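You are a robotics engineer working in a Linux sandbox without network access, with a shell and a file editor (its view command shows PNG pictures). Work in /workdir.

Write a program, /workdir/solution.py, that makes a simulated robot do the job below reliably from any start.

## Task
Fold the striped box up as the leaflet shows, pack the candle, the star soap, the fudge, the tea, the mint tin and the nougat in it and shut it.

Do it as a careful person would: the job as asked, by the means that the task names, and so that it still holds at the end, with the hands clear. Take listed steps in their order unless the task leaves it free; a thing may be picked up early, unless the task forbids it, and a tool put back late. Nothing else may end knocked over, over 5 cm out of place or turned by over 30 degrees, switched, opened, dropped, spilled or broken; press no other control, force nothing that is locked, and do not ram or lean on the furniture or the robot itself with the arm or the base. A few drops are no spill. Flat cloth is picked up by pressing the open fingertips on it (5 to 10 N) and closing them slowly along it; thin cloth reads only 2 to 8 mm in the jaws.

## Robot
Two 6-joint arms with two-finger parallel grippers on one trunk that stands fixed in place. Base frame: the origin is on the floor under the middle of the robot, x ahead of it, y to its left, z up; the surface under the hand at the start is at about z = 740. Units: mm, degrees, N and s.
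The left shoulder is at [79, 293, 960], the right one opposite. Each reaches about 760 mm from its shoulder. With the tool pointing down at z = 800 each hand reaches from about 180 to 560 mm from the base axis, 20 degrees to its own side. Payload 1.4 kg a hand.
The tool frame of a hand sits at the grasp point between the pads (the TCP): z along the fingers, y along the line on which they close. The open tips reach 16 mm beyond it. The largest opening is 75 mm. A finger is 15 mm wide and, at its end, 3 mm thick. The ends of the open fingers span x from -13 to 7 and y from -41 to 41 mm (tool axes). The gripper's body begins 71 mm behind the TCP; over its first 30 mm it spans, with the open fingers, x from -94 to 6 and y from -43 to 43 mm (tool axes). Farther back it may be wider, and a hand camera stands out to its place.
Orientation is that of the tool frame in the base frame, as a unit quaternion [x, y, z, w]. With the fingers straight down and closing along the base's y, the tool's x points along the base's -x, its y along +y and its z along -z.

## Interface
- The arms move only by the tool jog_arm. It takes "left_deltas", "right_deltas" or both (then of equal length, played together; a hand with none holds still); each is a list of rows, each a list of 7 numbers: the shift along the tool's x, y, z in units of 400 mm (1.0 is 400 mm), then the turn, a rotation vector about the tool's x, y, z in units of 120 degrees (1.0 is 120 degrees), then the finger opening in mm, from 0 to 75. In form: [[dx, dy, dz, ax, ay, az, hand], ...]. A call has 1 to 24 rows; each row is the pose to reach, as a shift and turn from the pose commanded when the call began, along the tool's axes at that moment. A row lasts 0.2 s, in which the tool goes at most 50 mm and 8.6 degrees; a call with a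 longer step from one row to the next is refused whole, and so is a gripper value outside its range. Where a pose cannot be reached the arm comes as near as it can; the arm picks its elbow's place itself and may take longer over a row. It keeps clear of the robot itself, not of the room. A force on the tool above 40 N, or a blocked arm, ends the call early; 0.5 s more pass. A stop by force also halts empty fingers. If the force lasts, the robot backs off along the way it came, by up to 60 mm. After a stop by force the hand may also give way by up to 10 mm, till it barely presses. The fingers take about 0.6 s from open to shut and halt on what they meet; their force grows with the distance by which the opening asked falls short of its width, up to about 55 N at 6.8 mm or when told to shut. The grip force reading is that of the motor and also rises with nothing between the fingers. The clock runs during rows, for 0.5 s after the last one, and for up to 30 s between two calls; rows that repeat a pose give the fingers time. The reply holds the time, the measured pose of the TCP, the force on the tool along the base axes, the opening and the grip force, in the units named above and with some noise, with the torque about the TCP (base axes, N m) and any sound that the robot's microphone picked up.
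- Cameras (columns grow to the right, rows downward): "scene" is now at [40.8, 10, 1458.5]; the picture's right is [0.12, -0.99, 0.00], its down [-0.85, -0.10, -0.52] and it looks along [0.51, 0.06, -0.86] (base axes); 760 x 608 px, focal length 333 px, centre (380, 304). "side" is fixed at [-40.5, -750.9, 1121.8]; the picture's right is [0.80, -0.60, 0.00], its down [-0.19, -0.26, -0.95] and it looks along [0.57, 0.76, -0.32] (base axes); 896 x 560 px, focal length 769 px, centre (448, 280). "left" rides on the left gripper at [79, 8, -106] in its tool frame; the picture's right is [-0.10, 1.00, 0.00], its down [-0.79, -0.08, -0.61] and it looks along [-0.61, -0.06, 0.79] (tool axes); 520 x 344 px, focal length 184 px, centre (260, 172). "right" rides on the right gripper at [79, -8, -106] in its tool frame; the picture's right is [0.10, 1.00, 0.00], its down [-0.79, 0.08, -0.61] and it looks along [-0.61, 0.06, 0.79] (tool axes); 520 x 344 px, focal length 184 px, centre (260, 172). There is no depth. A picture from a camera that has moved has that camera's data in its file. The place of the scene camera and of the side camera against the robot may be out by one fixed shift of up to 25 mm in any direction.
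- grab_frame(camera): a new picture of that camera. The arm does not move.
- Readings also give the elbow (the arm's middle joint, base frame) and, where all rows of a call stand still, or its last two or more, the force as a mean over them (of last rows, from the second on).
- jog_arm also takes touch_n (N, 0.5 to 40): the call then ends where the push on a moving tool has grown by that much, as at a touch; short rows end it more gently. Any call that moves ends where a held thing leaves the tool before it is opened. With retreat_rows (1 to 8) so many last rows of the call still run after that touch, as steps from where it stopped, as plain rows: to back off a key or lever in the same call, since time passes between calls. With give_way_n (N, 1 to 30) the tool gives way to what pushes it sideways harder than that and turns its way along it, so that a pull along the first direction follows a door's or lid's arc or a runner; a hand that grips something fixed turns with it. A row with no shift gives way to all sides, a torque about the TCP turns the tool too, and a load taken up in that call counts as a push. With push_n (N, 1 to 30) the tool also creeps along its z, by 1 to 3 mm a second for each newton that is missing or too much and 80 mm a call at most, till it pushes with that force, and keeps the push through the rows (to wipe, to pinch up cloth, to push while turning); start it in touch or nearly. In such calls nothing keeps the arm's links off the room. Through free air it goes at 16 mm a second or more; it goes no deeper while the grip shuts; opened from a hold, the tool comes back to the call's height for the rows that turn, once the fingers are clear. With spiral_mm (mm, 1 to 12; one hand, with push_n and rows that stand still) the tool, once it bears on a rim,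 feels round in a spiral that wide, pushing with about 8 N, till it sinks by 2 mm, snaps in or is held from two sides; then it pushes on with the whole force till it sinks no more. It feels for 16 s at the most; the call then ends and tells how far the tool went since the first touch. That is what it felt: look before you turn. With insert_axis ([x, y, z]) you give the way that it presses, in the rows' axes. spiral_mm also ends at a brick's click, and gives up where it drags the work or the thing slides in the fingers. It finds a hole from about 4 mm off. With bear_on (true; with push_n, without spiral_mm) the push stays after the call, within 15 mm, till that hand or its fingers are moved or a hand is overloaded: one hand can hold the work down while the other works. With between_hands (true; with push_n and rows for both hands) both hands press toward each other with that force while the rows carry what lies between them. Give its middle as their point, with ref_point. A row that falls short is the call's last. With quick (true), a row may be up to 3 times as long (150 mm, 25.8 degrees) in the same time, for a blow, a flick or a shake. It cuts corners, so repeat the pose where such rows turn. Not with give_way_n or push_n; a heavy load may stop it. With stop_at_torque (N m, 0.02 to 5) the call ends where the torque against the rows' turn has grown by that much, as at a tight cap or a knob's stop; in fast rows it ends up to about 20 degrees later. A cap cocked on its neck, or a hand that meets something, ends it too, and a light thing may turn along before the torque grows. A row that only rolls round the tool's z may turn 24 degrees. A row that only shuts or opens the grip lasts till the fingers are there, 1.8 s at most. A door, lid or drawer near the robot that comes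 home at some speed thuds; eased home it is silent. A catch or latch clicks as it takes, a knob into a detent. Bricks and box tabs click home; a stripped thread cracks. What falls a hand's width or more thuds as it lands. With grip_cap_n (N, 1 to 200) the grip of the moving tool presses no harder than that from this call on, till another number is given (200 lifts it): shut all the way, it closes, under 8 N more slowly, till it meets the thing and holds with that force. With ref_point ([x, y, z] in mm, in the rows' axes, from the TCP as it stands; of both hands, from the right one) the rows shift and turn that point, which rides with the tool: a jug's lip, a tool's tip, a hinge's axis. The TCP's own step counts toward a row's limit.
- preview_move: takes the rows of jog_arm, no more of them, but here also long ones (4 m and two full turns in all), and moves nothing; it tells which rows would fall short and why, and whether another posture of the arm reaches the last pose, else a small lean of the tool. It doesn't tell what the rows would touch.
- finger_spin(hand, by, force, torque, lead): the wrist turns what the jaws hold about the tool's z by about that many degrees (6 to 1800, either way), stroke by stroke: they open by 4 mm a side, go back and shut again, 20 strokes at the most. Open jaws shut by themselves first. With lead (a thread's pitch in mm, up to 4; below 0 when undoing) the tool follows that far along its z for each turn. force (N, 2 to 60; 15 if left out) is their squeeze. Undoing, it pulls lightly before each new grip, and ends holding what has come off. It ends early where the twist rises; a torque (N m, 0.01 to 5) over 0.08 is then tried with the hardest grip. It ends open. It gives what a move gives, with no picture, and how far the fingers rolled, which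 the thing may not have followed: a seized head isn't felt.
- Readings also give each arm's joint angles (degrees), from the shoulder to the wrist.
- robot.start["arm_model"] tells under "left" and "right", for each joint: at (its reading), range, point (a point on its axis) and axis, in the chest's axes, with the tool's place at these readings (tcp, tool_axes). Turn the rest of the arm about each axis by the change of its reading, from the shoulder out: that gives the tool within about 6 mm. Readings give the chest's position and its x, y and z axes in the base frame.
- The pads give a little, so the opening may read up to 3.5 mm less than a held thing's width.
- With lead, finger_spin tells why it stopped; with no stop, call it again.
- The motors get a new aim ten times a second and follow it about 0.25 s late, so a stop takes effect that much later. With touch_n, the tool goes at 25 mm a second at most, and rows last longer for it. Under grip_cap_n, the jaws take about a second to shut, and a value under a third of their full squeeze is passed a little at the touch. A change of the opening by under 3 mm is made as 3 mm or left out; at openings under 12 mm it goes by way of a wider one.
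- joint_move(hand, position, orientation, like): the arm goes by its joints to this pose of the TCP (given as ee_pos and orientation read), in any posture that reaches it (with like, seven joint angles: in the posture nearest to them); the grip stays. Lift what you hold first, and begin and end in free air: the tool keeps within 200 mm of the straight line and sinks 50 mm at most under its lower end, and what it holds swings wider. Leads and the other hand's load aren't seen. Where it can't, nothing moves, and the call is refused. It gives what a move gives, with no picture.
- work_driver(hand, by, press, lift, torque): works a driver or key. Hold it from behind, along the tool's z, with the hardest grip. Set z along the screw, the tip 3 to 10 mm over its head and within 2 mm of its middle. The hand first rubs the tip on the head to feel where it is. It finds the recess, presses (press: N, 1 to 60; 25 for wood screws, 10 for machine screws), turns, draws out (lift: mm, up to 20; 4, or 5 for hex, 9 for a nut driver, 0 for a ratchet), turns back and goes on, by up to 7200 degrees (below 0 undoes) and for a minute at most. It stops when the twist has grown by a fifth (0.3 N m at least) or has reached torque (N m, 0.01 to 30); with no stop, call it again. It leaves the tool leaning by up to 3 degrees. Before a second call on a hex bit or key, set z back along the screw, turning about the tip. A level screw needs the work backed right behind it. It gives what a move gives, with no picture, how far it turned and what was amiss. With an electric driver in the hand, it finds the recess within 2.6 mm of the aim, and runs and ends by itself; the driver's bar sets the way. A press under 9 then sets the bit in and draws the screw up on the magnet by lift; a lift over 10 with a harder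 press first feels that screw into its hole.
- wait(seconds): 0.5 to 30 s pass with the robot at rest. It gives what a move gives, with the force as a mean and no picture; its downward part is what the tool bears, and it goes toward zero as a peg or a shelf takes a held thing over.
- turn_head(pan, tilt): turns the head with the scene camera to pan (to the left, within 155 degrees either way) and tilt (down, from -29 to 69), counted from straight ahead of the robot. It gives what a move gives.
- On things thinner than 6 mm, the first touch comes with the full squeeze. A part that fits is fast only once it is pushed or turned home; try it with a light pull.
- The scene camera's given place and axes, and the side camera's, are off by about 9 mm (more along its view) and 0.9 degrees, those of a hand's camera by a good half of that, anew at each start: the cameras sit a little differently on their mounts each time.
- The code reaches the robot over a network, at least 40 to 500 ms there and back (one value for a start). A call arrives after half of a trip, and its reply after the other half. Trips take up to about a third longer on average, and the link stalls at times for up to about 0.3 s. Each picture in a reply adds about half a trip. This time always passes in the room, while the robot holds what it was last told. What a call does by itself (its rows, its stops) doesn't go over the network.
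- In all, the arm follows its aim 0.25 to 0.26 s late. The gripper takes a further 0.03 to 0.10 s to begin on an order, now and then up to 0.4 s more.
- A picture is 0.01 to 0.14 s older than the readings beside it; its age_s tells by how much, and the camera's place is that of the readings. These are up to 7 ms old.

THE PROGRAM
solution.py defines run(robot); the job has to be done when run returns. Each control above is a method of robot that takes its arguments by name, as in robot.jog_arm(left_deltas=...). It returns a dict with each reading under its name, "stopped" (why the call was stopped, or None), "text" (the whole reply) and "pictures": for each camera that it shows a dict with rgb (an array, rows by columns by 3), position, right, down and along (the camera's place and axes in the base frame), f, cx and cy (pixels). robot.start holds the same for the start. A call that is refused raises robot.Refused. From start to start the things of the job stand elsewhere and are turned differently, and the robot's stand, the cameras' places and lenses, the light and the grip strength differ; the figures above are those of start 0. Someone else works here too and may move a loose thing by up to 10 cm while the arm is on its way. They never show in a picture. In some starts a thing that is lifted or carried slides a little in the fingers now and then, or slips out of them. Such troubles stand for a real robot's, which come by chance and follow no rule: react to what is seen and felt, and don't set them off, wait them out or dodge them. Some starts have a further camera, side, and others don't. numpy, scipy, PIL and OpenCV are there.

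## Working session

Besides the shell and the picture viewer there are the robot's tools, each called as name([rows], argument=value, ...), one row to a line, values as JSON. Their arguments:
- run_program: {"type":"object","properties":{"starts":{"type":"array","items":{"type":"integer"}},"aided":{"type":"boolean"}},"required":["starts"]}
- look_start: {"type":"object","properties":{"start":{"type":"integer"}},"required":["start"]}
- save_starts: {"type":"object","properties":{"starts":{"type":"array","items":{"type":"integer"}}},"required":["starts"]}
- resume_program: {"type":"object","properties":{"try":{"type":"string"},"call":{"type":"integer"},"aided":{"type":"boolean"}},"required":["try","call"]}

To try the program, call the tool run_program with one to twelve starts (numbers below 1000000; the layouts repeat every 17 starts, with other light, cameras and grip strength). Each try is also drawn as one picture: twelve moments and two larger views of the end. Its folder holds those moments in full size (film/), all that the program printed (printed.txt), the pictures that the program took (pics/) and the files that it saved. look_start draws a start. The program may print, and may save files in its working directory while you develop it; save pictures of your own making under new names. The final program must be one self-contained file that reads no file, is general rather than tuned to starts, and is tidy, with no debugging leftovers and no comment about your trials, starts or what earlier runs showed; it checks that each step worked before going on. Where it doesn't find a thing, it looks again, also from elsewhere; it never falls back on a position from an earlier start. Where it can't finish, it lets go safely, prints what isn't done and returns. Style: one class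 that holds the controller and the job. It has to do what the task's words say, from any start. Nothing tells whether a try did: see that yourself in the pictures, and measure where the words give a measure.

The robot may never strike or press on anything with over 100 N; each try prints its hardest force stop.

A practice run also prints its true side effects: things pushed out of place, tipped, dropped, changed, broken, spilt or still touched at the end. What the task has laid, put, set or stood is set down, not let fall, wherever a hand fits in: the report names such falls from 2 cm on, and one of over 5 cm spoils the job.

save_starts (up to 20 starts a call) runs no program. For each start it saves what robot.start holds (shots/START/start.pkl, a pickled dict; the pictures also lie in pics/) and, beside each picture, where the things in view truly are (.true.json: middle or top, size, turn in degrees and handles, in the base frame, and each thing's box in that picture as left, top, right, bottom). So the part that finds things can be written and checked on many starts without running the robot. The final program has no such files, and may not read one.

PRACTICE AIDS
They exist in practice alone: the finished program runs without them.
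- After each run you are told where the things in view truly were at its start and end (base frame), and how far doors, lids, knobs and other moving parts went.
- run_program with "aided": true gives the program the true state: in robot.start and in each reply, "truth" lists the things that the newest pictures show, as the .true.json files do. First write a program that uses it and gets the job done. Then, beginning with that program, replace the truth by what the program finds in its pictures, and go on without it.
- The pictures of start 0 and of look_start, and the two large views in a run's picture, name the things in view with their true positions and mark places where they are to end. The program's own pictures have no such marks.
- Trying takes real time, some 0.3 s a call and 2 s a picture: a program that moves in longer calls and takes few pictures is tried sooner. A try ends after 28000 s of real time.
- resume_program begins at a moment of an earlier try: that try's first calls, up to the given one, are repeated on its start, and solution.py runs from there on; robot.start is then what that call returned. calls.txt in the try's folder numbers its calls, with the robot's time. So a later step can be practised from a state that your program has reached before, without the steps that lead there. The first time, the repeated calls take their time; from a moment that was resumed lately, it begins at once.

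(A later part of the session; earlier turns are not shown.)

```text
truly, at the start (base frame, mm): striped box middle [464.0, -308.0, 741.0], turned 26.0 degrees; candle middle [490.0, 141.0, 759.0], turned -90.0 degrees; striped box inside top [463.0, -306.0, 742.0], turned 26.0 degrees; star soap middle [488.0, 71.0, 758.0], turned -103.0 degrees; fudge middle [410.0, 147.0, 758.0], turned -7.0 degrees; tea middle [406.0, 77.0, 759.0], turned -88.0 degrees; mint tin middle [331.0, 152.0, 758.0], turned -106.0 degrees; nougat middle [326.0, 83.0, 758.0], turned 0.0 degrees; treats board middle [408.0, 112.0, 744.0], turned -94.0 degrees; striped box left lid wing middle [283.0, -183.0, 741.0], turned to 0.0 degrees (shut 90.0, open 0.0); striped box lid flap middle [342.0, -60.0, 741.0], turned to 0.0 degrees (shut 90.0, open 0.0); striped box lid middle [381.0, -139.0, 741.0], turned to 0.0 degrees (shut 90.0, open 0.0); striped box back wall middle [422.0, -222.0, 741.0], turned to -0.0 degrees (shut 90.0, open 0.0); striped box left back ear middle [317.0, -274.0, 741.0], turned to 0.0 degrees (shut 90.0, open 0.0); striped box right lid wing middle [476.0, -89.0, 741.0], turned to 0.0 degrees (shut 90.0, open 0.0); striped box right back ear middle [527.0, -171.0, 741.0], turned to 0.0 degrees (shut 90.0, open 0.0)
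truly, at the end (base frame, mm): striped box middle [390.0, -56.0, 741.0], turned 174.0 degrees; candle middle [429.0, -85.0, 752.0], turned -138.0 degrees; striped box inside top [389.0, -57.0, 742.0], turned 174.0 degrees; star soap middle [344.0, -81.0, 751.0], turned -114.0 degrees; fudge middle [387.0, -89.0, 751.0], turned -96.0 degrees; tea middle [433.0, -34.0, 752.0], turned -96.0 degrees; mint tin middle [342.0, -79.0, 769.0], turned -141.0 degrees; nougat middle [389.0, -29.0, 751.0], turned -95.0 degrees; treats board middle [409.0, 112.0, 744.0], turned -94.0 degrees; striped box right front ear middle [335.0, 18.0, 767.0], turned to 89.6 degrees (shut 90.0, open 0.0); striped box wall top middle [396.0, 12.0, 793.0], turned to 92.4 degrees (shut 90.0, open 0.0); striped box front wall middle [397.0, 14.0, 767.0], turned to 89.5 degrees (shut 90.0, open 0.0); striped box inner wall middle [396.0, 9.0, 767.0], turned to 86.8 degrees (shut 90.0, open 0.0); striped box lid flap middle [396.0, 6.0, 765.0], turned to 88.0 degrees (shut 90.0, open 0.0); striped box right lid wing middle [302.0, -47.0, 770.0], turned to 88.1 degrees (shut 90.0, open 0.0); striped box right side middle [299.0, -46.0, 767.0], turned to 89.4 degrees (shut 90.0, open 0.0)
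truly, parts that move: striped box left lid wing turns from 90 (shut) to 0 (open) degrees: 0 at the start, 0 to 153.4 on the way, 88.1 at the end; striped box lid flap turns from 90 (shut) to 0 (open) degrees: 0 at the start, -11.1 to 135.5 on the way, 88 at the end; striped box lid turns from 90 (shut) to 0 (open) degrees: 0 at the start, -2 to 92.3 on the way, 92.3 at the end; striped box back wall turns from 90 (shut) to 0 (open) degrees: -0 at the start, -1.1 to 90.5 on the way, 90.3 at the end; striped box left back ear turns from 90 (shut) to 0 (open) degrees: 0 at the start, -12.7 to 153.9 on the way, 89.8 at the end; striped box right lid wing turns from 90 (shut) to 0 (open) degrees: 0 at the start, -0.6 to 153.6 on the way, 88.1 at the end; striped box right back ear turns from 90 (shut) to 0 (open) degrees: 0 at the start, -10.3 to 152.9 on the way, 89.8 at the end; striped box left front ear turns from 90 (shut) to 0 (open) degrees: -0 at the start, -12.4 to 143.7 on the way, 89.7 at the end

start 55: the program ran to its end; ended at 1392 s after 611 calls; force stops 0; side effects: none; picture: runs/075_start55/film.png
truly, at the start (base frame, mm): striped box middle [337.0, -166.0, 741.0], turned -174.0 degrees; candle middle [334.0, 123.0, 759.0], turned 177.0 degrees; striped box inside top [337.0, -167.0, 742.0], turned -174.0 degrees; star soap middle [264.0, 130.0, 758.0], turned 164.0 degrees; fudge middle [344.0, 203.0, 758.0], turned -100.0 degrees; tea middle [274.0, 211.0, 759.0], turned 179.0 degrees; mint tin middle [353.0, 282.0, 758.0], turned 161.0 degrees; nougat middle [284.0, 291.0, 758.0], turned -93.0 degrees; striped box inner wall middle [320.0, -15.0, 741.0], turned to -0.0 degrees (shut 90.0, open 0.0); striped box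 wall top middle [323.0, -42.0, 741.0], turned to -0.0 degrees (shut 90.0, open 0.0); striped box front wall middle [326.0, -71.0, 741.0], turned to -0.0 degrees (shut 90.0, open 0.0); striped box right front ear middle [210.0, -82.0, 741.0], turned to -0.0 degrees (shut 90.0, open 0.0); striped box right side middle [220.0, -178.0, 741.0], turned to -0.0 degrees (shut 90.0, open 0.0); striped box left front ear middle [442.0, -57.0, 741.0], turned to -0.0 degrees (shut 90.0, open 0.0); treats board middle [309.0, 207.0, 744.0], turned 173.0 degrees; striped box left side middle [453.0, -153.0, 741.0], turned to -0.0 degrees (shut 90.0, open 0.0)
truly, at the end (base frame, mm): striped box middle [379.0, -66.0, 741.0], turned 178.0 degrees; candle middle [422.0, -95.0, 752.0], turned 150.0 degrees; striped box inside top [379.0, -67.0, 742.0], turned 178.0 degrees; star soap middle [332.0, -96.0, 751.0], turned 176.0 degrees; fudge middle [376.0, -96.0, 751.0], turned -93.0 degrees; tea middle [420.0, -44.0, 752.0], turned 177.0 degrees; mint tin middle [336.0, -37.0, 751.0], turned 92.0 degrees; nougat middle [378.0, -40.0, 751.0], turned -92.0 degrees; treats board middle [309.0, 207.0, 744.0], turned 173.0 degrees; striped box wall top middle [382.0, 2.0, 793.0], turned to 91.9 degrees (shut 90.0, open 0.0); striped box front wall middle [382.0, 4.0, 767.0], turned to 89.5 degrees (shut 90.0, open 0.0); striped box lid flap middle [382.0, -5.0, 774.0], turned to 88.4 degrees (shut 90.0, open 0.0); striped box inner wall middle [382.0, -1.0, 767.0], turned to 87.3 degrees (shut 90.0, open 0.0); striped box left front ear middle [444.0, -1.0, 767.0], turned to 89.6 degrees (shut 90.0, open 0.0); striped box right lid wing middle [291.0, -64.0, 774.0], turned to 88.0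 degrees (shut 90.0, open 0.0); striped box right side middle [288.0, -62.0, 767.0], turned to 89.4 degrees (shut 90.0, open 0.0)
truly, parts that move: striped box inner wall turns from 90 (shut) to 0 (open) degrees: -0 at the start, -0.1 to 126.3 on the way, 87.3 at the end; striped box wall top turns from 90 (shut) to 0 (open) degrees: -0 at the start, -0.9 to 96 on the way, 91.9 at the end; striped box front wall turns from 90 (shut) to 0 (open) degrees: -0 at the start, -1.7 to 90.6 on the way, 89.5 at the end; striped box right front ear turns from 90 (shut) to 0 (open) degrees: -0 at the start, -17.3 to 152.5 on the way, 89.6 at the end; striped box right side turns from 90 (shut) to 0 (open) degrees: -0 at the start, -0 to 148.6 on the way, 89.4 at the end; striped box left front ear turns from 90 (shut) to 0 (open) degrees: -0 at the start, -9.3 to 152.5 on the way, 89.6 at the end; striped box left side turns from 90 (shut) to 0 (open) degrees: -0 at the start, -0 to 145.2 on the way, 89.5 at the end; striped box lid flap turns from 90 (shut) to 0 (open) degrees: 0 at the start, -14 to 136.5 on the way, 88.4 at the end

start 56: the program ran to its end; ended at 1344 s after 650 calls; force stops 0; side effects: none; picture: runs/075_start56/film.png
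truly, at the start (base frame, mm): striped box middle [468.0, -316.0, 741.0], turned -153.0 degrees; candle middle [493.0, 128.0, 759.0], turned 71.0 degrees; striped box inside top [469.0, -317.0, 742.0], turned -153.0 degrees; star soap middle [518.0, 194.0, 758.0], turned 58.0 degrees; fudge middle [567.0, 98.0, 758.0], turned 154.0 degrees; tea middle [594.0, 162.0, 759.0], turned 73.0 degrees; mint tin middle [641.0, 67.0, 758.0], turned 55.0 degrees; nougat middle [668.0, 132.0, 758.0], turned 161.0 degrees; striped box inner wall middle [398.0, -181.0, 741.0], turned to 0.0 degrees (shut 90.0, open 0.0); striped box wall top middle [411.0, -206.0, 741.0], turned to -0.0 degrees (shut 90.0, open 0.0); striped box front wall middle [424.0, -231.0, 741.0], turned to -0.0 degrees (shut 90.0, open 0.0); striped box right front ear middle [320.0, -283.0, 741.0], turned to -0.0 degrees (shut 90.0, open 0.0); striped box left front ear middle [528.0, -177.0, 741.0], turned to -0.0 degrees (shut 90.0, open 0.0); treats board middle [581.0, 130.0, 744.0], turned 67.0 degrees; striped box right side middle [364.0, -369.0, 741.0], turned to -0.0 degrees (shut 90.0, open 0.0); striped box left side middle [572.0, -262.0, 741.0], turned to -0.0 degrees (shut 90.0, open 0.0)
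truly, at the end (base frame, mm): striped box middle [420.0, -21.0, 741.0], turned 173.0 degrees; candle middle [457.0, -54.0, 752.0], turned 15.0 degrees; striped box inside top [420.0, -23.0, 742.0], turned 173.0 degrees; star soap middle [369.0, -44.0, 751.0], turned 30.0 degrees; fudge middle [413.0, -56.0, 751.0], turned 83.0 degrees; tea middle [463.0, -7.0, 752.0], turned -7.0 degrees; mint tin middle [377.0, 3.0, 751.0], turned -1.0 degrees; nougat middle [420.0, -4.0, 751.0], turned 84.0 degrees; striped box right front ear middle [367.0, 53.0, 767.0], turned to 89.6 degrees (shut 90.0, open 0.0); striped box wall top middle [428.0, 46.0, 793.0], turned to 92.6 degrees (shut 90.0, open 0.0); striped box front wall middle [429.0, 48.0, 767.0], turned to 89.5 degrees (shut 90.0, open 0.0); striped box inner wall middle [428.0, 43.0, 767.0], turned to 86.6 degrees (shut 90.0, open 0.0); striped box lid flap middle [428.0, 40.0, 767.0], turned to 88.0 degrees (shut 90.0, open 0.0); striped box right lid wing middle [332.0, -11.0, 771.0], turned to 88.0 degrees (shut 90.0, open 0.0); striped box right side middle [329.0, -10.0, 767.0], turned to 89.4 degrees (shut 90.0, open 0.0); striped box lid middle [419.0, -25.0, 791.0], turned to 92.2 degrees (shut 90.0, open 0.0)
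truly, parts that move: striped box inner wall turns from 90 (shut) to 0 (open) degrees: 0 at the start, -0.1 to 129 on the way, 86.6 at the end; striped box wall top turns from 90 (shut) to 0 (open) degrees: -0 at the start, -0.7 to 97.6 on the way, 92.6 at the end; striped box front wall turns from 90 (shut) to 0 (open) degrees: -0 at the start, -0.2 to 90.5 on the way, 89.5 at the end; striped box right front ear turns from 90 (shut) to 0 (open) degrees: -0 at the start, -15.6 to 152.6 on the way, 89.6 at the end; striped box left front ear turns from 90 (shut) to 0 (open) degrees: -0 at the start, -11 to 153.2 on the way, 89.6 at the end; striped box right side turns from 90 (shut) to 0 (open) degrees: -0 at the start, -0 to 148.2 on the way, 89.4 at the end; striped box left side turns from 90 (shut) to 0 (open) degrees: -0 at the start, -0 to 146.1 on the way, 89.6 at the end; striped box right back ear turns from 90 (shut) to 0 (open) degrees: 0 at the start, -16.3 to 152.7 on the way, 89.6 at the end

start 57: the program ran to its end; ended at 1500 s after 701 calls; force stops 1, the hardest at 40 N; side effects: none; picture: runs/075_start57/film.png
truly, at the start (base frame, mm): striped box middle [351.0, -184.0, 741.0], turned -153.0 degrees; candle middle [536.0, 56.0, 759.0], turned -154.0 degrees; striped box inside top [351.0, -185.0, 742.0], turned -153.0 degrees; star soap middle [471.0, 28.0, 758.0], turned -167.0 degrees; fudge middle [505.0, 130.0, 758.0], turned -71.0 degrees; tea middle [441.0, 104.0, 759.0], turned -152.0 degrees; mint tin middle [475.0, 204.0, 758.0], turned -170.0 degrees; nougat middle [410.0, 178.0, 758.0], turned -64.0 degrees; striped box front wall middle [307.0, -99.0, 741.0], turned to -0.0 degrees (shut 90.0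, open 0.0); striped box left side middle [455.0, -130.0, 741.0], turned to -0.0 degrees (shut 90.0, open 0.0); striped box back wall middle [395.0, -269.0, 741.0], turned to -0.0 degrees (shut 90.0, open 0.0); striped box wall top middle [294.0, -73.0, 741.0], turned to -0.0 degrees (shut 90.0, open 0.0); striped box left front ear middle [410.0, -44.0, 741.0], turned to -0.0 degrees (shut 90.0, open 0.0); striped box right side middle [247.0, -238.0, 741.0], turned to 0.0 degrees (shut 90.0, open 0.0); striped box inner wall middle [281.0, -49.0, 741.0], turned to -0.0 degrees (shut 90.0, open 0.0); striped box left back ear middle [498.0, -214.0, 741.0], turned to 0.0 degrees (shut 90.0, open 0.0)
truly, at the end (base frame, mm): striped box middle [377.0, -109.0, 741.0], turned 171.0 degrees; candle middle [415.0, -143.0, 752.0], turned 159.0 degrees; striped box inside top [377.0, -110.0, 742.0], turned 171.0 degrees; star soap middle [328.0, -133.0, 751.0], turned 170.0 degrees; fudge middle [370.0, -139.0, 751.0], turned -98.0 degrees; tea middle [423.0, -92.0, 752.0], turned 172.0 degrees; mint tin middle [336.0, -74.0, 751.0], turned 124.0 degrees; nougat middle [379.0, -81.0, 751.0], turned -99.0 degrees; treats board middle [473.0, 117.0, 744.0], turned -158.0 degrees; striped box right front ear middle [326.0, -33.0, 767.0], turned to 89.6 degrees (shut 90.0, open 0.0); striped box wall top middle [387.0, -42.0, 793.0], turned to 89.8 degrees (shut 90.0, open 0.0); striped box front wall middle [388.0, -40.0, 767.0], turned to 89.5 degrees (shut 90.0, open 0.0); striped box inner wall middle [387.0, -45.0, 767.0], turned to 89.4 degrees (shut 90.0, open 0.0); striped box lid flap middle [387.0, -47.0, 765.0], turned to 88.1 degrees (shut 90.0, open 0.0); striped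 box right back ear middle [304.0, -165.0, 767.0], turned to 89.8 degrees (shut 90.0, open 0.0); striped box back wall middle [366.0, -177.0, 767.0], turned to 90.3 degrees (shut 90.0, open 0.0)
truly, parts that move: striped box front wall turns from 90 (shut) to 0 (open) degrees: -0 at the start, -1.4 to 90.5 on the way, 89.5 at the end; striped box left side turns from 90 (shut) to 0 (open) degrees: -0 at the start, -0 to 145.5 on the way, 89.4 at the end; striped box back wall turns from 90 (shut) to 0 (open) degrees: -0 at the start, -1.2 to 90.5 on the way, 90.3 at the end; striped box wall top turns from 90 (shut) to 0 (open) degrees: -0 at the start, -0.1 to 96 on the way, 89.8 at the end; striped box left front ear turns from 90 (shut) to 0 (open) degrees: -0 at the start, -9.9 to 153 on the way, 89.6 at the end; striped box right side turns from 90 (shut) to 0 (open) degrees: 0 at the start, 0 to 150 on the way, 89.4 at the end; striped box inner wall turns from 90 (shut) to 0 (open) degrees: -0 at the start, -0 to 127.1 on the way, 89.4 at the end; striped box left back ear turns from 90 (shut) to 0 (open) degrees: 0 at the start, -10.2 to 153.4 on the way, 89.8 at the end

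start 58: the program ran to its end; ended at 1412 s after 614 calls; force stops 0; side effects: none; picture: runs/075_start58/film.png
truly, at the start (base frame, mm): striped box middle [445.0, -248.0, 741.0], turned 142.0 degrees; candle middle [501.0, 60.0, 759.0], turned -128.0 degrees; striped box inside top [444.0, -249.0, 742.0], turned 142.0 degrees; star soap middle [456.0, 6.0, 758.0], turned -141.0 degrees; fudge middle [441.0, 113.0, 758.0], turned -45.0 degrees; tea middle [395.0, 61.0, 759.0], turned -126.0 degrees; mint tin middle [382.0, 166.0, 758.0], turned -144.0 degrees; nougat middle [335.0, 114.0, 758.0], turned -38.0 degrees; striped box right side middle [352.0, -176.0, 741.0], turned to 0.0 degrees (shut 90.0, open 0.0); treats board middle [418.0, 87.0, 744.0], turned -132.0 degrees; striped box right back ear middle [295.0, -252.0, 741.0], turned to 0.0 degrees (shut 90.0, open 0.0); striped box right front ear middle [412.0, -100.0, 741.0], turned to -0.0 degrees (shut 90.0, open 0.0); striped box right lid wing middle [243.0, -334.0, 741.0], turned to 0.0 degrees (shut 90.0, open 0.0); striped box back wall middle [386.0, -324.0, 741.0], turned to -0.0 degrees (shut 90.0, open 0.0); striped box front wall middle [503.0, -172.0, 741.0], turned to -0.0 degrees (shut 90.0, open 0.0); striped box wall top middle [521.0, -150.0, 741.0], turned to -0.0 degrees (shut 90.0, open 0.0)
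truly, at the end (base frame, mm): striped box middle [362.0, -131.0, 741.0], turned 176.0 degrees; candle middle [401.0, -161.0, 752.0], turned -171.0 degrees; striped box inside top [362.0, -133.0, 742.0], turned 176.0 degrees; star soap middle [313.0, -160.0, 751.0], turned 174.0 degrees; fudge middle [353.0, -172.0, 751.0], turned -93.0 degrees; tea middle [404.0, -109.0, 752.0], turned 177.0 degrees; mint tin middle [319.0, -104.0, 751.0], turned 162.0 degrees; nougat middle [362.0, -105.0, 751.0], turned -93.0 degrees; treats board middle [418.0, 87.0, 744.0], turned -132.0 degrees; striped box right back ear middle [294.0, -194.0, 767.0], turned to 89.8 degrees (shut 90.0, open 0.0); striped box back wall middle [357.0, -201.0, 767.0], turned to 90.3 degrees (shut 90.0, open 0.0); striped box left back ear middle [421.0, -203.0, 767.0], turned to 89.8 degrees (shut 90.0, open 0.0); striped box right front ear middle [305.0, -60.0, 767.0], turned to 89.6 degrees (shut 90.0, open 0.0); striped box wall top middle [367.0, -64.0, 793.0], turned to 91.8 degrees (shut 90.0, open 0.0); striped box front wall middle [367.0, -62.0, 767.0], turned to 89.5 degrees (shut 90.0, open 0.0); striped box inner wall middle [367.0, -67.0, 767.0], turned to 87.4 degrees (shut 90.0, open 0.0)
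truly, parts that move: striped box right side turns from 90 (shut) to 0 (open) degrees: 0 at the start, 0 to 142.6 on the way, 89.4 at the end; striped box right back ear turns from 90 (shut) to 0 (open) degrees: 0 at the start, -6.1 to 152.8 on the way, 89.8 at the end; striped box right front ear turns from 90 (shut) to 0 (open) degrees: -0 at the start, -9.9 to 152.5 on the way, 89.6 at the end; striped box right lid wing turns from 90 (shut) to 0 (open) degrees: 0 at the start, -0.4 to 151.1 on the way, 88 at the end; striped box back wall turns from 90 (shut) to 0 (open) degrees: -0 at the start, -0.4 to 90.5 on the way, 90.3 at the end; striped box front wall turns from 90 (shut) to 0 (open) degrees: -0 at the start, -0.5 to 90.6 on the way, 89.5 at the end; striped box wall top turns from 90 (shut) to 0 (open) degrees: -0 at the start, -0.1 to 96.5 on the way, 91.8 at the end; striped box lid flap turns from 90 (shut) to 0 (open) degrees: 0 at the start, -12.9 to 136.5 on the way, 88 at the end

start 59: the program ran to its end; ended at 1546 s after 678 calls; force stops 0; side effects: none; picture: runs/075_start59/film.png
truly, at the start (base frame, mm): striped box middle [539.0, -227.0, 741.0], turned 149.0 degrees; candle middle [500.0, 64.0, 759.0], turned -147.0 degrees; striped box inside top [539.0, -228.0, 742.0], turned 149.0 degrees; star soap middle [439.0, 28.0, 758.0], turned -160.0 degrees; fudge middle [462.0, 134.0, 758.0], turned -64.0 degrees; tea middle [400.0, 100.0, 759.0], turned -145.0 degrees; mint tin middle [423.0, 204.0, 758.0], turned -163.0 degrees; nougat middle [362.0, 171.0, 758.0], turned -57.0 degrees; striped box right side middle [439.0, -167.0, 741.0], turned to -0.0 degrees (shut 90.0, open 0.0); striped box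 right back ear middle [390.0, -248.0, 741.0], turned to 0.0 degrees (shut 90.0, open 0.0); striped box right front ear middle [489.0, -84.0, 741.0], turned to -0.0 degrees (shut 90.0, open 0.0); treats board middle [431.0, 117.0, 744.0], turned -151.0 degrees; striped box right lid wing middle [349.0, -336.0, 741.0], turned to 0.0 degrees (shut 90.0, open 0.0); striped box back wall middle [490.0, -309.0, 741.0], turned to -0.0 degrees (shut 90.0, open 0.0); striped box front wall middle [589.0, -145.0, 741.0], turned to -0.0 degrees (shut 90.0, open 0.0); striped box wall top middle [603.0, -121.0, 741.0], turned to -0.0 degrees (shut 90.0, open 0.0)
truly, at the end (base frame, mm): striped box middle [391.0, -126.0, 741.0], turned 180.0 degrees; candle middle [433.0, -155.0, 752.0], turned 173.0 degrees; striped box inside top [391.0, -128.0, 742.0], turned 180.0 degrees; star soap middle [345.0, -161.0, 751.0], turned 177.0 degrees; fudge middle [389.0, -162.0, 751.0], turned -90.0 degrees; tea middle [433.0, -105.0, 752.0], turned -179.0 degrees; mint tin middle [347.0, -104.0, 751.0], turned 144.0 degrees; nougat middle [389.0, -103.0, 751.0], turned -90.0 degrees; treats board middle [431.0, 117.0, 744.0], turned -151.0 degrees; striped box right front ear middle [329.0, -59.0, 767.0], turned to 89.6 degrees (shut 90.0, open 0.0); striped box wall top middle [391.0, -59.0, 793.0], turned to 92.9 degrees (shut 90.0, open 0.0); striped box right back ear middle [327.0, -194.0, 767.0], turned to 89.5 degrees (shut 90.0, open 0.0); striped box front wall middle [391.0, -57.0, 767.0], turned to 89.5 degrees (shut 90.0, open 0.0); striped box lid flap middle [391.0, -65.0, 774.0], turned to 88.5 degrees (shut 90.0, open 0.0); striped box inner wall middle [391.0, -62.0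, 767.0], turned to 86.3 degrees (shut 90.0, open 0.0); striped box back wall middle [391.0, -197.0, 767.0], turned to 87.6 degrees (shut 90.0, open 0.0)
truly, parts that move: striped box right side turns from 90 (shut) to 0 (open) degrees: -0 at the start, -0 to 143.3 on the way, 89.6 at the end; striped box right back ear turns from 90 (shut) to 0 (open) degrees: 0 at the start, -6.4 to 152 on the way, 89.5 at the end; striped box right front ear turns from 90 (shut) to 0 (open) degrees: -0 at the start, -9.5 to 152.8 on the way, 89.6 at the end; striped box right lid wing turns from 90 (shut) to 0 (open) degrees: 0 at the start, 0 to 154.1 on the way, 88 at the end; striped box back wall turns from 90 (shut) to 0 (open) degrees: -0 at the start, -0.5 to 90.5 on the way, 87.6 at the end; striped box front wall turns from 90 (shut) to 0 (open) degrees: -0 at the start, -1.1 to 90.5 on the way, 89.5 at the end; striped box wall top turns from 90 (shut) to 0 (open) degrees: -0 at the start, -0.1 to 97.6 on the way, 92.9 at the end; striped box lid flap turns from 90 (shut) to 0 (open) degrees: 0 at the start, -7.1 to 134 on the way, 88.5 at the end

start 61: the program ran to its end; ended at 1515 s after 687 calls; force stops 1, the hardest at 40 N; side effects: none; picture: runs/075_start61/film.png
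truly, at the start (base frame, mm): striped box middle [390.0, -81.0, 741.0], turned -157.0 degrees; candle middle [294.0, 249.0, 760.0], turned 37.0 degrees; striped box inside top [391.0, -82.0, 742.0], turned -157.0 degrees; star soap middle [352.0, 289.0, 758.0], turned 24.0 degrees; fudge middle [338.0, 182.0, 760.0], turned 120.0 degrees; tea middle [396.0, 220.0, 760.0], turned 39.0 degrees; mint tin middle [381.0, 115.0, 760.0], turned 21.0 degrees; nougat middle [440.0, 153.0, 760.0], turned 127.0 degrees; striped box right front ear middle [245.0, -38.0, 741.0], turned to -0.0 degrees (shut 90.0, open 0.0); striped box right side middle [283.0, -127.0, 741.0], turned to -0.0 degrees (shut 90.0, open 0.0); striped box front wall middle [352.0, 7.0, 741.0], turned to -0.1 degrees (shut 90.0, open 0.0); treats board middle [367.0, 201.0, 746.0], turned 33.0 degrees; striped box wall top middle [341.0, 33.0, 741.0], turned to 0.0 degrees (shut 90.0, open 0.0); striped box inner wall middle [330.0, 59.0, 741.0], turned to 0.0 degrees (shut 90.0, open 0.0); striped box right back ear middle [321.0, -214.0, 741.0], turned to -0.0 degrees (shut 90.0, open 0.0); striped box back wall middle [428.0, -169.0, 741.0], turned to 0.0 degrees (shut 90.0, open 0.0)
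truly, at the end (base frame, mm): striped box middle [429.0, -36.0, 741.0], turned -177.0 degrees; candle middle [473.0, -58.0, 752.0], turned -18.0 degrees; striped box inside top [429.0, -37.0, 742.0], turned -177.0 degrees; star soap middle [387.0, -65.0, 751.0], turned -35.0 degrees; fudge middle [429.0, -65.0, 751.0], turned 93.0 degrees; tea middle [470.0, -10.0, 752.0], turned 3.0 degrees; mint tin middle [385.0, -11.0, 751.0], turned -3.0 degrees; nougat middle [426.0, -10.0, 751.0], turned 93.0 degrees; treats board middle [367.0, 201.0, 744.0], turned 33.0 degrees; striped box right front ear middle [364.0, 28.0, 767.0], turned to 89.6 degrees (shut 90.0, open 0.0); striped box wall top middle [426.0, 32.0, 793.0], turned to 83.2 degrees (shut 90.0, open 0.0); striped box front wall middle [426.0, 34.0, 767.0], turned to 89.5 degrees (shut 90.0, open 0.0); striped box inner wall middle [426.0, 29.0, 768.0], turned to 96.0 degrees (shut 90.0, open 0.0); striped box lid flap middle [426.0, 26.0, 767.0], turned to 88.4 degrees (shut 90.0, open 0.0); striped box left front ear middle [488.0, 35.0, 767.0], turned to 89.6 degrees (shut 90.0, open 0.0); striped box right lid wing middle [341.0, -41.0, 771.0], turned to 88.0 degrees (shut 90.0, open 0.0)
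truly, parts that move: striped box right front ear turns from 90 (shut) to 0 (open) degrees: -0 at the start, -17.3 to 152.5 on the way, 89.6 at the end; striped box right side turns from 90 (shut) to 0 (open) degrees: -0 at the start, -0 to 148.6 on the way, 89.3 at the end; striped box front wall turns from 90 (shut) to 0 (open) degrees: -0.1 at the start, -1.7 to 90.5 on the way, 89.5 at the end; striped box wall top turns from 90 (shut) to 0 (open) degrees: 0 at the start, -1.1 to 89.3 on the way, 83.2 at the end; striped box inner wall turns from 90 (shut) to 0 (open) degrees: 0 at the start, -0.1 to 128.8 on the way, 96 at the end; striped box right back ear turns from 90 (shut) to 0 (open) degrees: -0 at the start, -17.7 to 151.8 on the way, 89.6 at the end; striped box back wall turns from 90 (shut) to 0 (open) degrees: 0 at the start, -1.1 to 90.5 on the way, 89.9 at the end; striped box right lid wing turns from 90 (shut) to 0 (open) degrees: -0 at the start, -0.8 to 152.1 on the way, 88 at the end

start 64: the program ran to its end; ended at 681 s after 261 calls; force stops 1, the hardest at 40 N; side effects: none; picture: runs/075_start64/film.png
truly, at the start (base frame, mm): striped box middle [333.0, -111.0, 741.0], turned 169.0 degrees; candle middle [284.0, 350.0, 759.0], turned -17.0 degrees; striped box inside top [333.0, -112.0, 742.0], turned 169.0 degrees; star soap middle [351.0, 327.0, 758.0], turned -30.0 degrees; fudge middle [255.0, 275.0, 758.0], turned 66.0 degrees; tea middle [321.0, 250.0, 759.0], turned -15.0 degrees; mint tin middle [227.0, 201.0, 758.0], turned -33.0 degrees; nougat middle [292.0, 176.0, 758.0], turned 73.0 degrees; striped box right front ear middle [238.0, 7.0, 741.0], turned to -0.0 degrees (shut 90.0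, open 0.0); striped box wall top middle [358.0, 11.0, 741.0], turned to -0.0 degrees (shut 90.0, open 0.0); striped box inner wall middle [363.0, 38.0, 741.0], turned to -0.0 degrees (shut 90.0, open 0.0); striped box front wall middle [352.0, -17.0, 741.0], turned to -0.0 degrees (shut 90.0, open 0.0); striped box right side middle [218.0, -88.0, 741.0], turned to -0.0 degrees (shut 90.0, open 0.0); treats board middle [288.0, 263.0, 744.0], turned -21.0 degrees; striped box left front ear middle [467.0, -40.0, 741.0], turned to -0.0 degrees (shut 90.0, open 0.0); striped box right back ear middle [200.0, -181.0, 741.0], turned to 0.0 degrees (shut 90.0, open 0.0)
truly, at the end (base frame, mm): striped box middle [388.0, -186.0, 741.0], turned 180.0 degrees; candle middle [284.0, 350.0, 759.0], turned -17.0 degrees; striped box inside top [388.0, -187.0, 742.0], turned 180.0 degrees; star soap middle [351.0, 327.0, 758.0], turned -30.0 degrees; fudge middle [255.0, 275.0, 758.0], turned 66.0 degrees; tea middle [321.0, 250.0, 759.0], turned -15.0 degrees; mint tin middle [227.0, 201.0, 758.0], turned -33.0 degrees; nougat middle [292.0, 176.0, 758.0], turned 73.0 degrees; treats board middle [288.0, 263.0, 744.0], turned -21.0 degrees; striped box left back ear middle [489.0, -281.0, 765.0], turned to 0.1 degrees (shut 90.0, open 0.0); striped box left side middle [490.0, -186.0, 765.0], turned to 66.0 degrees (shut 90.0, open 0.0); striped box back wall middle [388.0, -281.0, 741.0], turned to 0.0 degrees (shut 90.0, open 0.0); striped box right back ear middle [275.0, -280.0, 755.0], turned to 0.2 degrees (shut 90.0, open 0.0); striped box right side middle [275.0, -185.0, 755.0], turned to 32.4 degrees (shut 90.0, open 0.0); striped box left front ear middle [490.0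, -90.0, 765.0], turned to -0.0 degrees (shut 90.0, open 0.0); striped box lid middle [387.0, -373.0, 741.0], turned to -0.0 degrees (shut 90.0, open 0.0)
truly, parts that move: striped box right front ear turns from 90 (shut) to 0 (open) degrees: -0 at the start, -0 to 0.3 on the way, 0.2 at the end; striped box wall top turns from 90 (shut) to 0 (open) degrees: -0 at the start, -0.1 to -0 on the way, -0.1 at the end; striped box inner wall turns from 90 (shut) to 0 (open) degrees: -0 at the start, -0.1 to -0 on the way, -0.1 at the end; striped box front wall turns from 90 (shut) to 0 (open) degrees: -0 at the start, -0 to 0.5 on the way, 0.1 at the end; striped box right side turns from 90 (shut) to 0 (open) degrees: -0 at the start, -0 to 63.7 on the way, 32.4 at the end; striped box left front ear turns from 90 (shut) to 0 (open) degrees: -0 at the start, -0 to 0.2 on the way, -0 at the end; striped box right back ear turns from 90 (shut) to 0 (open) degrees: 0 at the start, 0 to 0.3 on the way, 0.2 at the end; striped box lid flap turns from 90 (shut) to 0 (open) degrees: 0 at the start, 0 to 0 on the way, 0 at the end

start 66: the program ran to its end; ended at 438 s after 97 calls; force stops 0; side effects: none; picture: runs/075_start66/film.png
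truly, at the start (base frame, mm): striped box middle [266.0, -249.0, 741.0], turned 173.0 degrees; candle middle [290.0, 169.0, 759.0], turned 19.0 degrees; striped box inside top [266.0, -250.0, 742.0], turned 173.0 degrees; star soap middle [358.0, 190.0, 758.0], turned 6.0 degrees; fudge middle [311.0, 92.0, 758.0], turned 102.0 degrees; tea middle [379.0, 110.0, 759.0], turned 21.0 degrees; mint tin middle [332.0, 15.0, 758.0], turned 3.0 degrees; nougat middle [400.0, 33.0, 758.0], turned 109.0 degrees; striped box left front ear middle [394.0, -167.0, 741.0], turned to -0.0 degrees (shut 90.0, open 0.0); treats board middle [345.0, 101.0, 744.0], turned 15.0 degrees; striped box front wall middle [278.0, -154.0, 741.0], turned to -0.0 degrees (shut 90.0, open 0.0); striped box wall top middle [281.0, -126.0, 741.0], turned to -0.0 degrees (shut 90.0, open 0.0); striped box inner wall middle [284.0, -98.0, 741.0], turned to -0.0 degrees (shut 90.0, open 0.0); striped box left side middle [382.0, -263.0, 741.0], turned to -0.0 degrees (shut 90.0, open 0.0); folding leaflet middle [606.0, -130.0, 873.0], turned -78.0 degrees; striped box left back ear middle [370.0, -357.0, 741.0], turned to 0.0 degrees (shut 90.0, open 0.0)
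truly, at the end (base frame, mm): striped box middle [266.0, -249.0, 741.0], turned 173.0 degrees; candle middle [290.0, 169.0, 759.0], turned 19.0 degrees; striped box inside top [266.0, -250.0, 742.0], turned 173.0 degrees; star soap middle [358.0, 190.0, 758.0], turned 6.0 degrees; fudge middle [311.0, 92.0, 758.0], turned 102.0 degrees; tea middle [379.0, 110.0, 759.0], turned 21.0 degrees; mint tin middle [332.0, 15.0, 758.0], turned 3.0 degrees; nougat middle [400.0, 33.0, 758.0], turned 109.0 degrees; striped box lid flap middle [232.0, -522.0, 741.0], turned to 0.0 degrees (shut 90.0, open 0.0); striped box lid middle [243.0, -435.0, 741.0], turned to 0.0 degrees (shut 90.0, open 0.0); striped box right lid wing middle [136.0, -425.0, 741.0], turned to 0.0 degrees (shut 90.0, open 0.0); striped box left lid wing middle [349.0, -452.0, 741.0], turned to 0.0 degrees (shut 90.0, open 0.0); striped box back wall middle [254.0, -344.0, 741.0], turned to -0.0 degrees (shut 90.0, open 0.0); treats board middle [345.0, 101.0, 744.0], turned 15.0 degrees; striped box right back ear middle [138.0, -329.0, 741.0], turned to 0.0 degrees (shut 90.0, open 0.0); striped box left back ear middle [370.0, -357.0, 741.0], turned to 0.0 degrees (shut 90.0, open 0.0)
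truly, parts that move: striped box left front ear turns from 90 (shut) to 0 (open) degrees: -0 at the start, -0 to -0 on the way, -0 at the end; striped box front wall turns from 90 (shut) to 0 (open) degrees: -0 at the start, -0 to -0 on the way, -0 at the end; striped box wall top turns from 90 (shut) to 0 (open) degrees: -0 at the start, -0 to -0 on the way, -0 at the end; striped box inner wall turns from 90 (shut) to 0 (open) degrees: -0 at the start, -0 to -0 on the way, -0 at the end; striped box left side turns from 90 (shut) to 0 (open) degrees: -0 at the start, -0 to -0 on the way, -0 at the end; striped box left back ear turns from 90 (shut) to 0 (open) degrees: 0 at the start, 0 to 0 on the way, 0 at the end; striped box back wall turns from 90 (shut) to 0 (open) degrees: -0 at the start, -0 to -0 on the way, -0 at the end; striped box lid flap turns from 90 (shut) to 0 (open) degrees: 0 at the start, 0 to 0 on the way, 0 at the end
```

```bash
cd /workdir; dev/S 075 7 200
```

```text
== 075_start51 strokes 11 brings 0
620 1464s DONE take the hands away ns=89 nfe=90 nbe=90 nw=88 front=90 back=88 top=92 flap=88 lid=91 inner=87 fw=88 fbe=90 fs=89 ffe=90 [381 -112 0 y179 t0]
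== 075_start52 strokes 12 brings 1
96 298s # ['stopped in row 5 (right hand): the force on the tool passed its limit at 40 N (the readings are from after the stop); the commanded pose is now the 
121 331s # ['stopped in row 5 (right hand): the force on the tool passed its limit at 40 N (the readings are from after the stop); the commanded pose is now the 
165 394s DONE raise the far side fs=64 [312 -230 0 y-153 t0]
268 553s TROUBLE the box is out of reach ns=17 fs=62 [427 -238 0 y174 t0]
278 582s TROUBLE the box is out of reach ns=17 fs=62 [427 -238 0 y174 t0]
288 606s TROUBLE the box is out of reach ns=17 fs=62 [427 -238 0 y174 t0]
298 633s TROUBLE the box is out of reach ns=17 fs=62 [427 -238 0 y174 t0]
303 646s | dev2 48, in run | dev2 57, in job | pack 158, in attempt | fold 99, in raise_side | fold 77, in pry | setup 457, in bring | setup 514, in carry | setup 472, in longest_hold | core.Trouble: 
== 075_start53 strokes 0 brings 1
42 112s TROUBLE there is no place for the box where the hands can work on it [425 -181 0 y165 t0]
67 230s TROUBLE there is no place for the box where the hands can work on it [425 -181 0 y165 t0]
92 371s TROUBLE there is no place for the box where the hands can work on it [425 -181 0 y165 t0]
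117 546s TROUBLE there is no place for the box where the hands can work on it [425 -181 0 y165 t0]
== 075_start54 strokes 11 brings 0
169 446s # ['stopped in row 4 (right hand): the force on the tool passed its limit at 40 N (the readings are from after the stop); the commanded pose is now the 
597 1378s DONE take the hands away fw=88 flap=88 lid=92 back=90 fbe=90 nw=88 nbe=90 ffe=90 fs=90 front=90 top=92 inner=87 ns=89 nfe=90 [390 -56 0 y174 t0]
== 075_start55 strokes 13 brings 0
188 476s TROUBLE the right hand can't reach [321. -208. 856.] ns=35 fs=65 [410 -220 0 y176 t0]
611 1392s DONE take the hands away inner=87 top=92 front=90 nfe=90 ns=89 ffe=90 fs=90 flap=88 nw=88 lid=91 nbe=90 fw=88 back=88 fbe=90 [379 -66 0 y178 t0]
== 075_start56 strokes 13 brings 0
548 1150s TROUBLE the star soap wasn't gripped inner=86 top=93 front=90 nfe=90 ffe=90 ns=90 fs=90 nbe=84 nw=86 back=16 lid=2 fbe=84 flap=76 fw=86 [421 -19 0 y172 t0]
650 1344s DONE take the hands away inner=87 top=93 front=90 nfe=90 ffe=90 ns=89 fs=90 nbe=90 nw=88 back=90 lid=92 fbe=90 flap=88 fw=88 [420 -21 0 y173 t0]
== 075_start57 strokes 17 brings 0
186 431s # ['stopped in row 4 (right hand): the force on the tool passed its limit at 40 N (the readings are from after the stop); the commanded pose is now the 
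549 1162s TROUBLE there is no place for the box where the hands can work on it front=90 fs=90 top=93 ffe=90 ns=90 inner=87 fbe=85 nw=85 nbe=85 fw=87 nfe=90 [380 -90 28 y141 t24]
701 1500s DONE take the hands away front=90 fs=89 back=90 top=90 ffe=90 ns=89 inner=89 fbe=90 nw=88 nbe=90 flap=88 lid=92 fw=88 nfe=90 [377 -109 0 y171 t0]
== 075_start58 strokes 13 brings 0
614 1412s DONE take the hands away ns=89 nbe=90 nfe=90 nw=88 back=90 front=90 top=92 flap=88 lid=92 fw=88 fbe=90 inner=87 fs=89 ffe=90 [362 -131 0 y176 t0]
== 075_start59 strokes 14 brings 0
678 1546s DONE take the hands away ns=90 nbe=90 nfe=90 nw=88 back=88 front=90 top=93 flap=88 lid=91 fw=88 fbe=90 inner=86 fs=89 ffe=90 [391 -126 0 y180 t0]
== 075_start61 strokes 17 brings 0
214 509s # ['stopped in row 1 (right hand): the force on the tool passed its limit at 40 N (the readings are from after the stop); the commanded pose is now the 
541 1194s TROUBLE there is no place for the box where the hands can work on it nfe=90 ns=89 front=90 top=86 inner=94 nbe=85 nw=86 ffe=90 fs=89 fbe=84 fw=86 [405 -86 29 y142 t24]
687 1515s DONE take the hands away nfe=90 ns=89 front=90 top=83 inner=96 nbe=90 back=90 nw=88 ffe=90 flap=88 lid=92 fs=89 fbe=90 fw=88 [429 -36 0 y-177 t0]
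== 075_start64 strokes 10 brings 1
70 270s # ['stopped in row 4 (right hand): the force on the tool passed its limit at 40 N (the readings are from after the stop); the commanded pose is now the 
113 346s DONE raise the far side fs=68 [299 -172 0 y170 t0]
207 524s TROUBLE the box is out of reach ns=21 fs=66 [380 -184 0 y-180 t0]
233 589s TROUBLE the box is out of reach ns=32 fs=66 [388 -186 0 y180 t0]
244 625s TROUBLE the box is out of reach ns=32 fs=66 [388 -186 0 y180 t0]
256 665s TROUBLE the box is out of reach ns=32 fs=66 [388 -186 0 y180 t0]
261 681s | dev2 48, in run | dev2 57, in job | pack 158, in attempt | fold 99, in raise_side | fold 77, in pry | setup 457, in bring | setup 514, in carry | setup 472, in longest_hold | core.Trouble: 
== 075_start66 strokes 0 brings 1
21 66s TROUBLE there is no place for the box where the hands can work on it [266 -249 0 y173 t0]
45 159s TROUBLE there is no place for the box where the hands can work on it [266 -249 0 y173 t0]
69 296s TROUBLE there is no place for the box where the hands can work on it [266 -249 0 y173 t0]
93 430s TROUBLE there is no place for the box where the hands can work on it [266 -249 0 y173 t0]
```

```bash
cd /workdir; cut -c1-170 runs/075_start66/log.txt | head -12; echo; cut -c1-170 runs/075_start53/log.txt | head -16; echo; cut -c1-170 runs/075_start52/log.txt | sed -n 1,70p
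```

```text
21 66s calibrated 5 of 6 [-0.4 -0.1] [ 1.3 -0.3 -0.   0.5  0.6 -1.6] [ 1.4 -1.7  0.5 -1.9  3.6  2. ]
21 66s TROUBLE there is no place for the box where the hands can work on it  [266 -249 0 y173 t0]
45 159s calibrated 5 of 6 [-0.1  0.1] [ 1.6 -0.7  0.5  0.4  0.5 -1.6] [ 2.2 -1.3  0.1 -1.9  3.7  2.6]
45 159s TROUBLE there is no place for the box where the hands can work on it  [266 -249 0 y173 t0]
69 296s calibrated 6 of 6 [-0.3 -0.2] [ 1.5 -0.7  0.5  0.4  0.5 -1.6] [ 2.3 -1.3  0.2 -2.   3.8  2.8]
69 296s TROUBLE there is no place for the box where the hands can work on it  [266 -249 0 y173 t0]
93 430s calibrated 6 of 6 [ 0.1 -0. ] [ 1.5 -0.8  0.6  0.4  0.5 -1.6] [ 2.4 -1.3  0.2 -2.   3.9  2.9]
93 430s TROUBLE there is no place for the box where the hands can work on it  [266 -249 0 y173 t0]
97 438s Traceback (most recent call last): | File "/workdir/dev/dev2.py", line 48, in run | File "/workdir/dev/dev2.py", line 57, in job | File "/workdir/dev/pack.py", li

20 66s calibrated 6 of 6 [0.8 0. ] [-0.8 -2.4  2.5 -2.1 -0.2  2.1] [-1.2 -0.2 -0.6  2.5 -2.3  0.8]
20 66s route [ 485.2 -166.3] 165.8 [ 395.2 -256.3] 165.8 n 175 slack 30.0 toll 106.9 19
23 77s pin [509.5 257.9 749. ] [array([ 2. , -2.3,  0. ]), array([5.9, 0.4, 0. ])]
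25 80s pinned tip [  78.7 -359.7    7.6] e [ 2.8  1.  -1.4] F [ 1.  0. 12.] w 0.0 42.0  [506 -108 0 y166 t0]
29 89s sliding tip [-32.7  79.2  -2.5] e [ 3.7  7.4 -4. ] F [ 8. -4. 13.] w 0.0 38.2  [525 -131 0 y169 t0]
30 91s sliding tip [-38.9 107.   -3.4] e [ 4.9  6.2 -3.9] F [ 4. -4. 16.] w 0.0 38.0  [527 -158 0 y168 t0]
31 92s sliding tip [-26.6 116.   -5.1] e [-9.4 -1.9 -5. ] F [-2. -5. 18.] w 0.0 38.4  [519 -165 0 y167 t0]
32 94s sliding tip [  3.8 120.4  -4. ] e [-8.1 -4.8 -3.8] F [-7. -1. 18.] w 0.0 38.4  [490 -167 0 y167 t0]
33 96s sliding tip [ 30.1 127.7  -3.4] e [-10.9  -4.9  -3.2] F [-8. -1. 20.] w 0.0 38.6  [463 -168 0 y167 t0]
34 97s sliding tip [ 63.5 151.7  -2.3] e [-1.7 -7.6 -2.7] F [-6. -5. 16.] w 0.0 38.1  [426 -181 0 y165 t0]
42 112s TROUBLE there is no place for the box where the hands can work on it  [425 -181 0 y165 t0]
67 230s calibrated 6 of 6 [1.2 0.3] [-0.9 -2.3  2.6 -2.3 -0.2  2.1] [-1.6 -0.5  0.   2.2 -2.4  0.5]
67 230s TROUBLE there is no place for the box where the hands can work on it  [425 -181 0 y165 t0]
92 371s calibrated 6 of 6 [1.  0.2] [-1.  -2.4  2.8 -2.3 -0.2  2.1] [-1.6 -0.6  0.2  2.2 -2.5  0.5]
92 371s TROUBLE there is no place for the box where the hands can work on it  [425 -181 0 y165 t0]
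117 546s calibrated 6 of 6 [0.6 0.2] [-1.  -2.5  2.9 -2.4 -0.2  2. ] [-1.5 -0.6  0.1  2.3 -2.5  0.6]

20 67s calibrated 6 of 6 [ 0.1 -0.3] [ 0.5 -1.   1.3  3.9 -0.8 -1.1] [ 1.3 -0.9  0.3  2.7  1.6  0.1]
20 67s route [ 326.6 -168.3] -156.3 [ 326.6 -268.3] -156.3 n 233 slack 28.3 toll 1.0 11
25 80s sliding tip [14.6 77.9  3.1] e [ 2.6  0.4 -1.3] F [-3. -5. 13.] w 0.0 38.7  [317 -144 0 y-158 t0]
26 81s sliding tip [ 26.5 104.1   2.8] e [ 2.4 -0.9 -1.4] F [-4. -4. 14.] w 0.0 38.2  [315 -171 0 y-158 t0]
27 82s sliding tip [ 39.5 131.3   3.1] e [ 3.3 -1.2 -1.2] F [-4. -4. 12.] w 0.0 38.3  [314 -200 0 y-158 t0]
28 83s sliding tip [ 43.5 139.9   3. ] e [ 3.4 -1.7 -0.8] F [-3. -4. 13.] w 0.0 37.9  [314 -210 0 y-158 t0]
61 244s calibrated 10 of 10 [-0.4  0. ] [ 0.2 -0.8  0.9  4.2 -0.9 -1.3] [ 1.1 -1.   0.7  2.3  1.6 -0.3]
61 244s DONE prepare the work  [314 -210 0 y-158 t0]
63 250s   see right 1.00 121 [-0.6 -0.9  0.3] 0.1 fs 0>-3~3(0)
72 265s stroke -3 None tip [-99.7  -4.6  20.3] e [-0.5 -4.6 -0.8] F [ 2.  0. 13.] w 50.7 0.1 fs=9 [312 -210 0 y-158 t0]
76 270s   see right 1.00 118 [ 3.  -1.7  0.4] 0.5 fs 9>9~3(9)
85 284s stroke 9 None tip [-98.9  -3.1  19.7] e [-1.2 -3.1 -0.3] F [ 5. -0. 17.] w 48.3 0.0 fs=14 [306 -213 0 y-157 t0]
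89 288s   see right 1.00 103 [8.  0.  0.1] 1.1 fs 21>16~3(14)
96 298s    # ['stopped in row 5 (right hand): the force on the tool passed its limit at 40 N (the readings are from after the stop); the commanded pose is now the 
102 304s   see right 1.00 99 [6.4 0.8 0. ] 0.5 fs 28>16~3(15)
111 318s stroke 16 None tip [-97.6  -5.   20.9] e [-2.2 -5.   0. ] F [-0.  0. 10.] w 46.9 7.2 fs=48 [290 -223 0 y-155 t0]
115 322s   see right 1.00 93 [10.3 -2.5  0.1] 1.5 fs 28>21~3(19)
121 331s    # ['stopped in row 5 (right hand): the force on the tool passed its limit at 40 N (the readings are from after the stop); the commanded pose is now the 
127 336s   see right 1.00 97 [2.6 1.  0.1] 0.0 fs 33>25~2(23)
136 350s stroke 25 None tip [-95.9  -4.7  19.5] e [-4.9 -4.7  3. ] F [ 4. -0. 16.] w 45.2 3.8 fs=67 [280 -229 0 y-153 t0]
140 355s   see right 1.00 86 [12.6 -2.3  0.3] 1.8 fs 37>34~2(32)
140 355s route [ 289.1 -282.4] -152.2 [ 319.1 -282.4] -152.2 n 200 slack 28.3 toll 1.0 4
145 366s sliding tip [-37.5  67.7   3. ] e [-11.    3.6  -1.3] F [ 3. -2.  4.] w 0.0 41.5 fs=32 [311 -230 0 y-154 t0]
150 371s   see scene 0.94 220 [-30.6  16.2   0.1] -0.7
152 376s   see right 1.00 116 [-0.9 -0.7  0. ] 0.0 fs 34>34~2(32)
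161 390s stroke 34 130 tip [-71.6  -1.7   9.6] e [ 2.7 -1.7 -1.8] F [ 0. -1. 12.] w 19.4 0.1 fs=128 [312 -230 0 y-153 t0]
165 394s   see right 0.99 107 [-1.3 -0.6  0.6] 0.4 fs 70>66~1(64)
165 394s DONE raise the far side fs=64 [312 -230 0 y-153 t0]
165 394s route [ 325. -281.] -152.4 [ 365. -281.] 177.6 n 3663 slack 25.0 toll 1.0 5
168 410s pinched tip [-91.5   4.   37.3] e [6.6 0.5 2.3] F [ 0. -0.  1.] w 1.4 27.7 fs=76 [306 -234 0 y-153 t0]
173 416s   see right 1.00 123 [-0.   0.6  0.5] 0.7
175 419s   see right 1.00 108 [ 0.6 -1.9  0.6] -0.1 ns 0>-2~3(0)
185 436s stroke -2 None tip [103.3  -0.7  19.5] e [ 4.2 -0.7 -1.1] F [-0.  0. 11.] w 49.3 0.0 ns=6 fs=64 [381 -225 0 y178 t0]
189 440s   see right 0.99 107 [1.  1.9 0.3] -0.1 ns 10>5~3(6)
199 456s stroke 5 None tip [104.   -0.9  19.6] e [ 5.5 -0.9 -0.6] F [ 1.  0. 10.] w 49.6 0.0 ns=14 fs=64 [385 -226 0 y177 t0]
203 460s   see right 0.99 100 [-4.9  0.3  0.5] -0.3 ns 17>13~3(14)
212 475s stroke 13 None tip [103.7  -1.7  19.4] e [ 7.1 -1.7  0.6] F [2. 0. 9.] w 48.3 0.1 ns=14 fs=63 [391 -227 0 y177 t0]
216 480s   see right 0.98 97 [-8.   1.2  0.6] -0.6 ns 25>12~3(12)
225 494s stroke 12 None tip [102.6  -1.5  19.1] e [ 5.8 -1.5 -0.8] F [-1. -1.  8.] w 47.9 0.2 ns=14 fs=63 [401 -229 0 y176 t0]
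229 498s   see right 0.95 99 [-7.7 -1.8  0.8] -1.0 ns 24>11~3(11)
238 512s stroke 11 None tip [101.6  -1.7  18.8] e [ 4.5 -1.7 -1.2] F [-0. -0. 11.] w 48.6 0.0 ns=15 fs=63 [406 -230 0 y175 t0]
242 516s   see right 0.94 98 [-6.6  0.6  0.3] -0.2 ns 23>15~3(15)
251 531s stroke 15 None tip [102.9  -2.3  18.4] e [ 7.  -2.3 -0.4] F [ 1. -0. 10.] w 47.3 0.0 ns=19 fs=63 [414 -232 0 y175 t0]
255 535s   see right 0.94 103 [-6.5 -0.4  0.5] -0.9 ns 27>14~3(14)
264 549s stroke 14 None tip [103.5  -1.1  18.5] e [ 7.1 -1.1 -0.5] F [ 1.  0. 10.] w 46.2 0.2 ns=18 fs=62 [421 -233 0 y174 t0]
268 553s   see right 0.95 98 [-13.    1.6   0.5] -0.8 ns 26>15~3(17)
268 553s route [ 406.1 -293. ] 174.4 [ 376.1 -293. ] -175.6 n 3463 slack 25.0 toll 87.0 4
268 553s TROUBLE the box is out of reach ns=17 fs=62 [427 -238 0 y174 t0]
276 573s   see scene 1.00 252 [-0.5  1.6  0.2] -0.0 ns 15>16~2(17)
278 582s   see right 0.98 142 [-1.3  1.5 -0.1] -0.2 ns 16>14~3(17)
278 582s route [ 407.6 -296.3] 174.1 [ 377.6 -296.3] -175.9 n 3606 slack 25.0 toll 87.0 4
278 582s TROUBLE the box is out of reach ns=17 fs=62 [427 -238 0 y174 t0]
286 598s   see scene 0.99 252 [ 1.5 -1.4  0.2] 0.2 ns 14>16~2(17)
288 606s   see right 0.99 141 [-1.9  1.  -0. ] -0.2 ns 16>14~3(17)
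288 606s route [ 408.2 -295.8] 174.1 [ 378.2 -295.8] -175.9 n 3610 slack 25.0 toll 93.0 4
288 606s TROUBLE the box is out of reach ns=17 fs=62 [427 -238 0 y174 t0]
296 624s   see scene 0.98 249 [ 2.1 -0.8  0.2] 0.3 ns 14>16~2(17)
298 633s   see right 0.97 141 [-1.   1.1 -0.3] -0.2 ns 16>14~3(17)
298 633s route [ 407.4 -295.9] 174.1 [ 377.4 -295.9] -175.9 n 3584 slack 25.0 toll 87.0 4
298 633s TROUBLE the box is out of reach ns=17 fs=62 [427 -238 0 y174 t0]
303 646s Traceback (most recent call last): | File "/workdir/dev/dev2.py", line 48, in run | File "/workdir/dev/dev2.py", line 57, in job | File "/workdir/dev/pack.py", l
```

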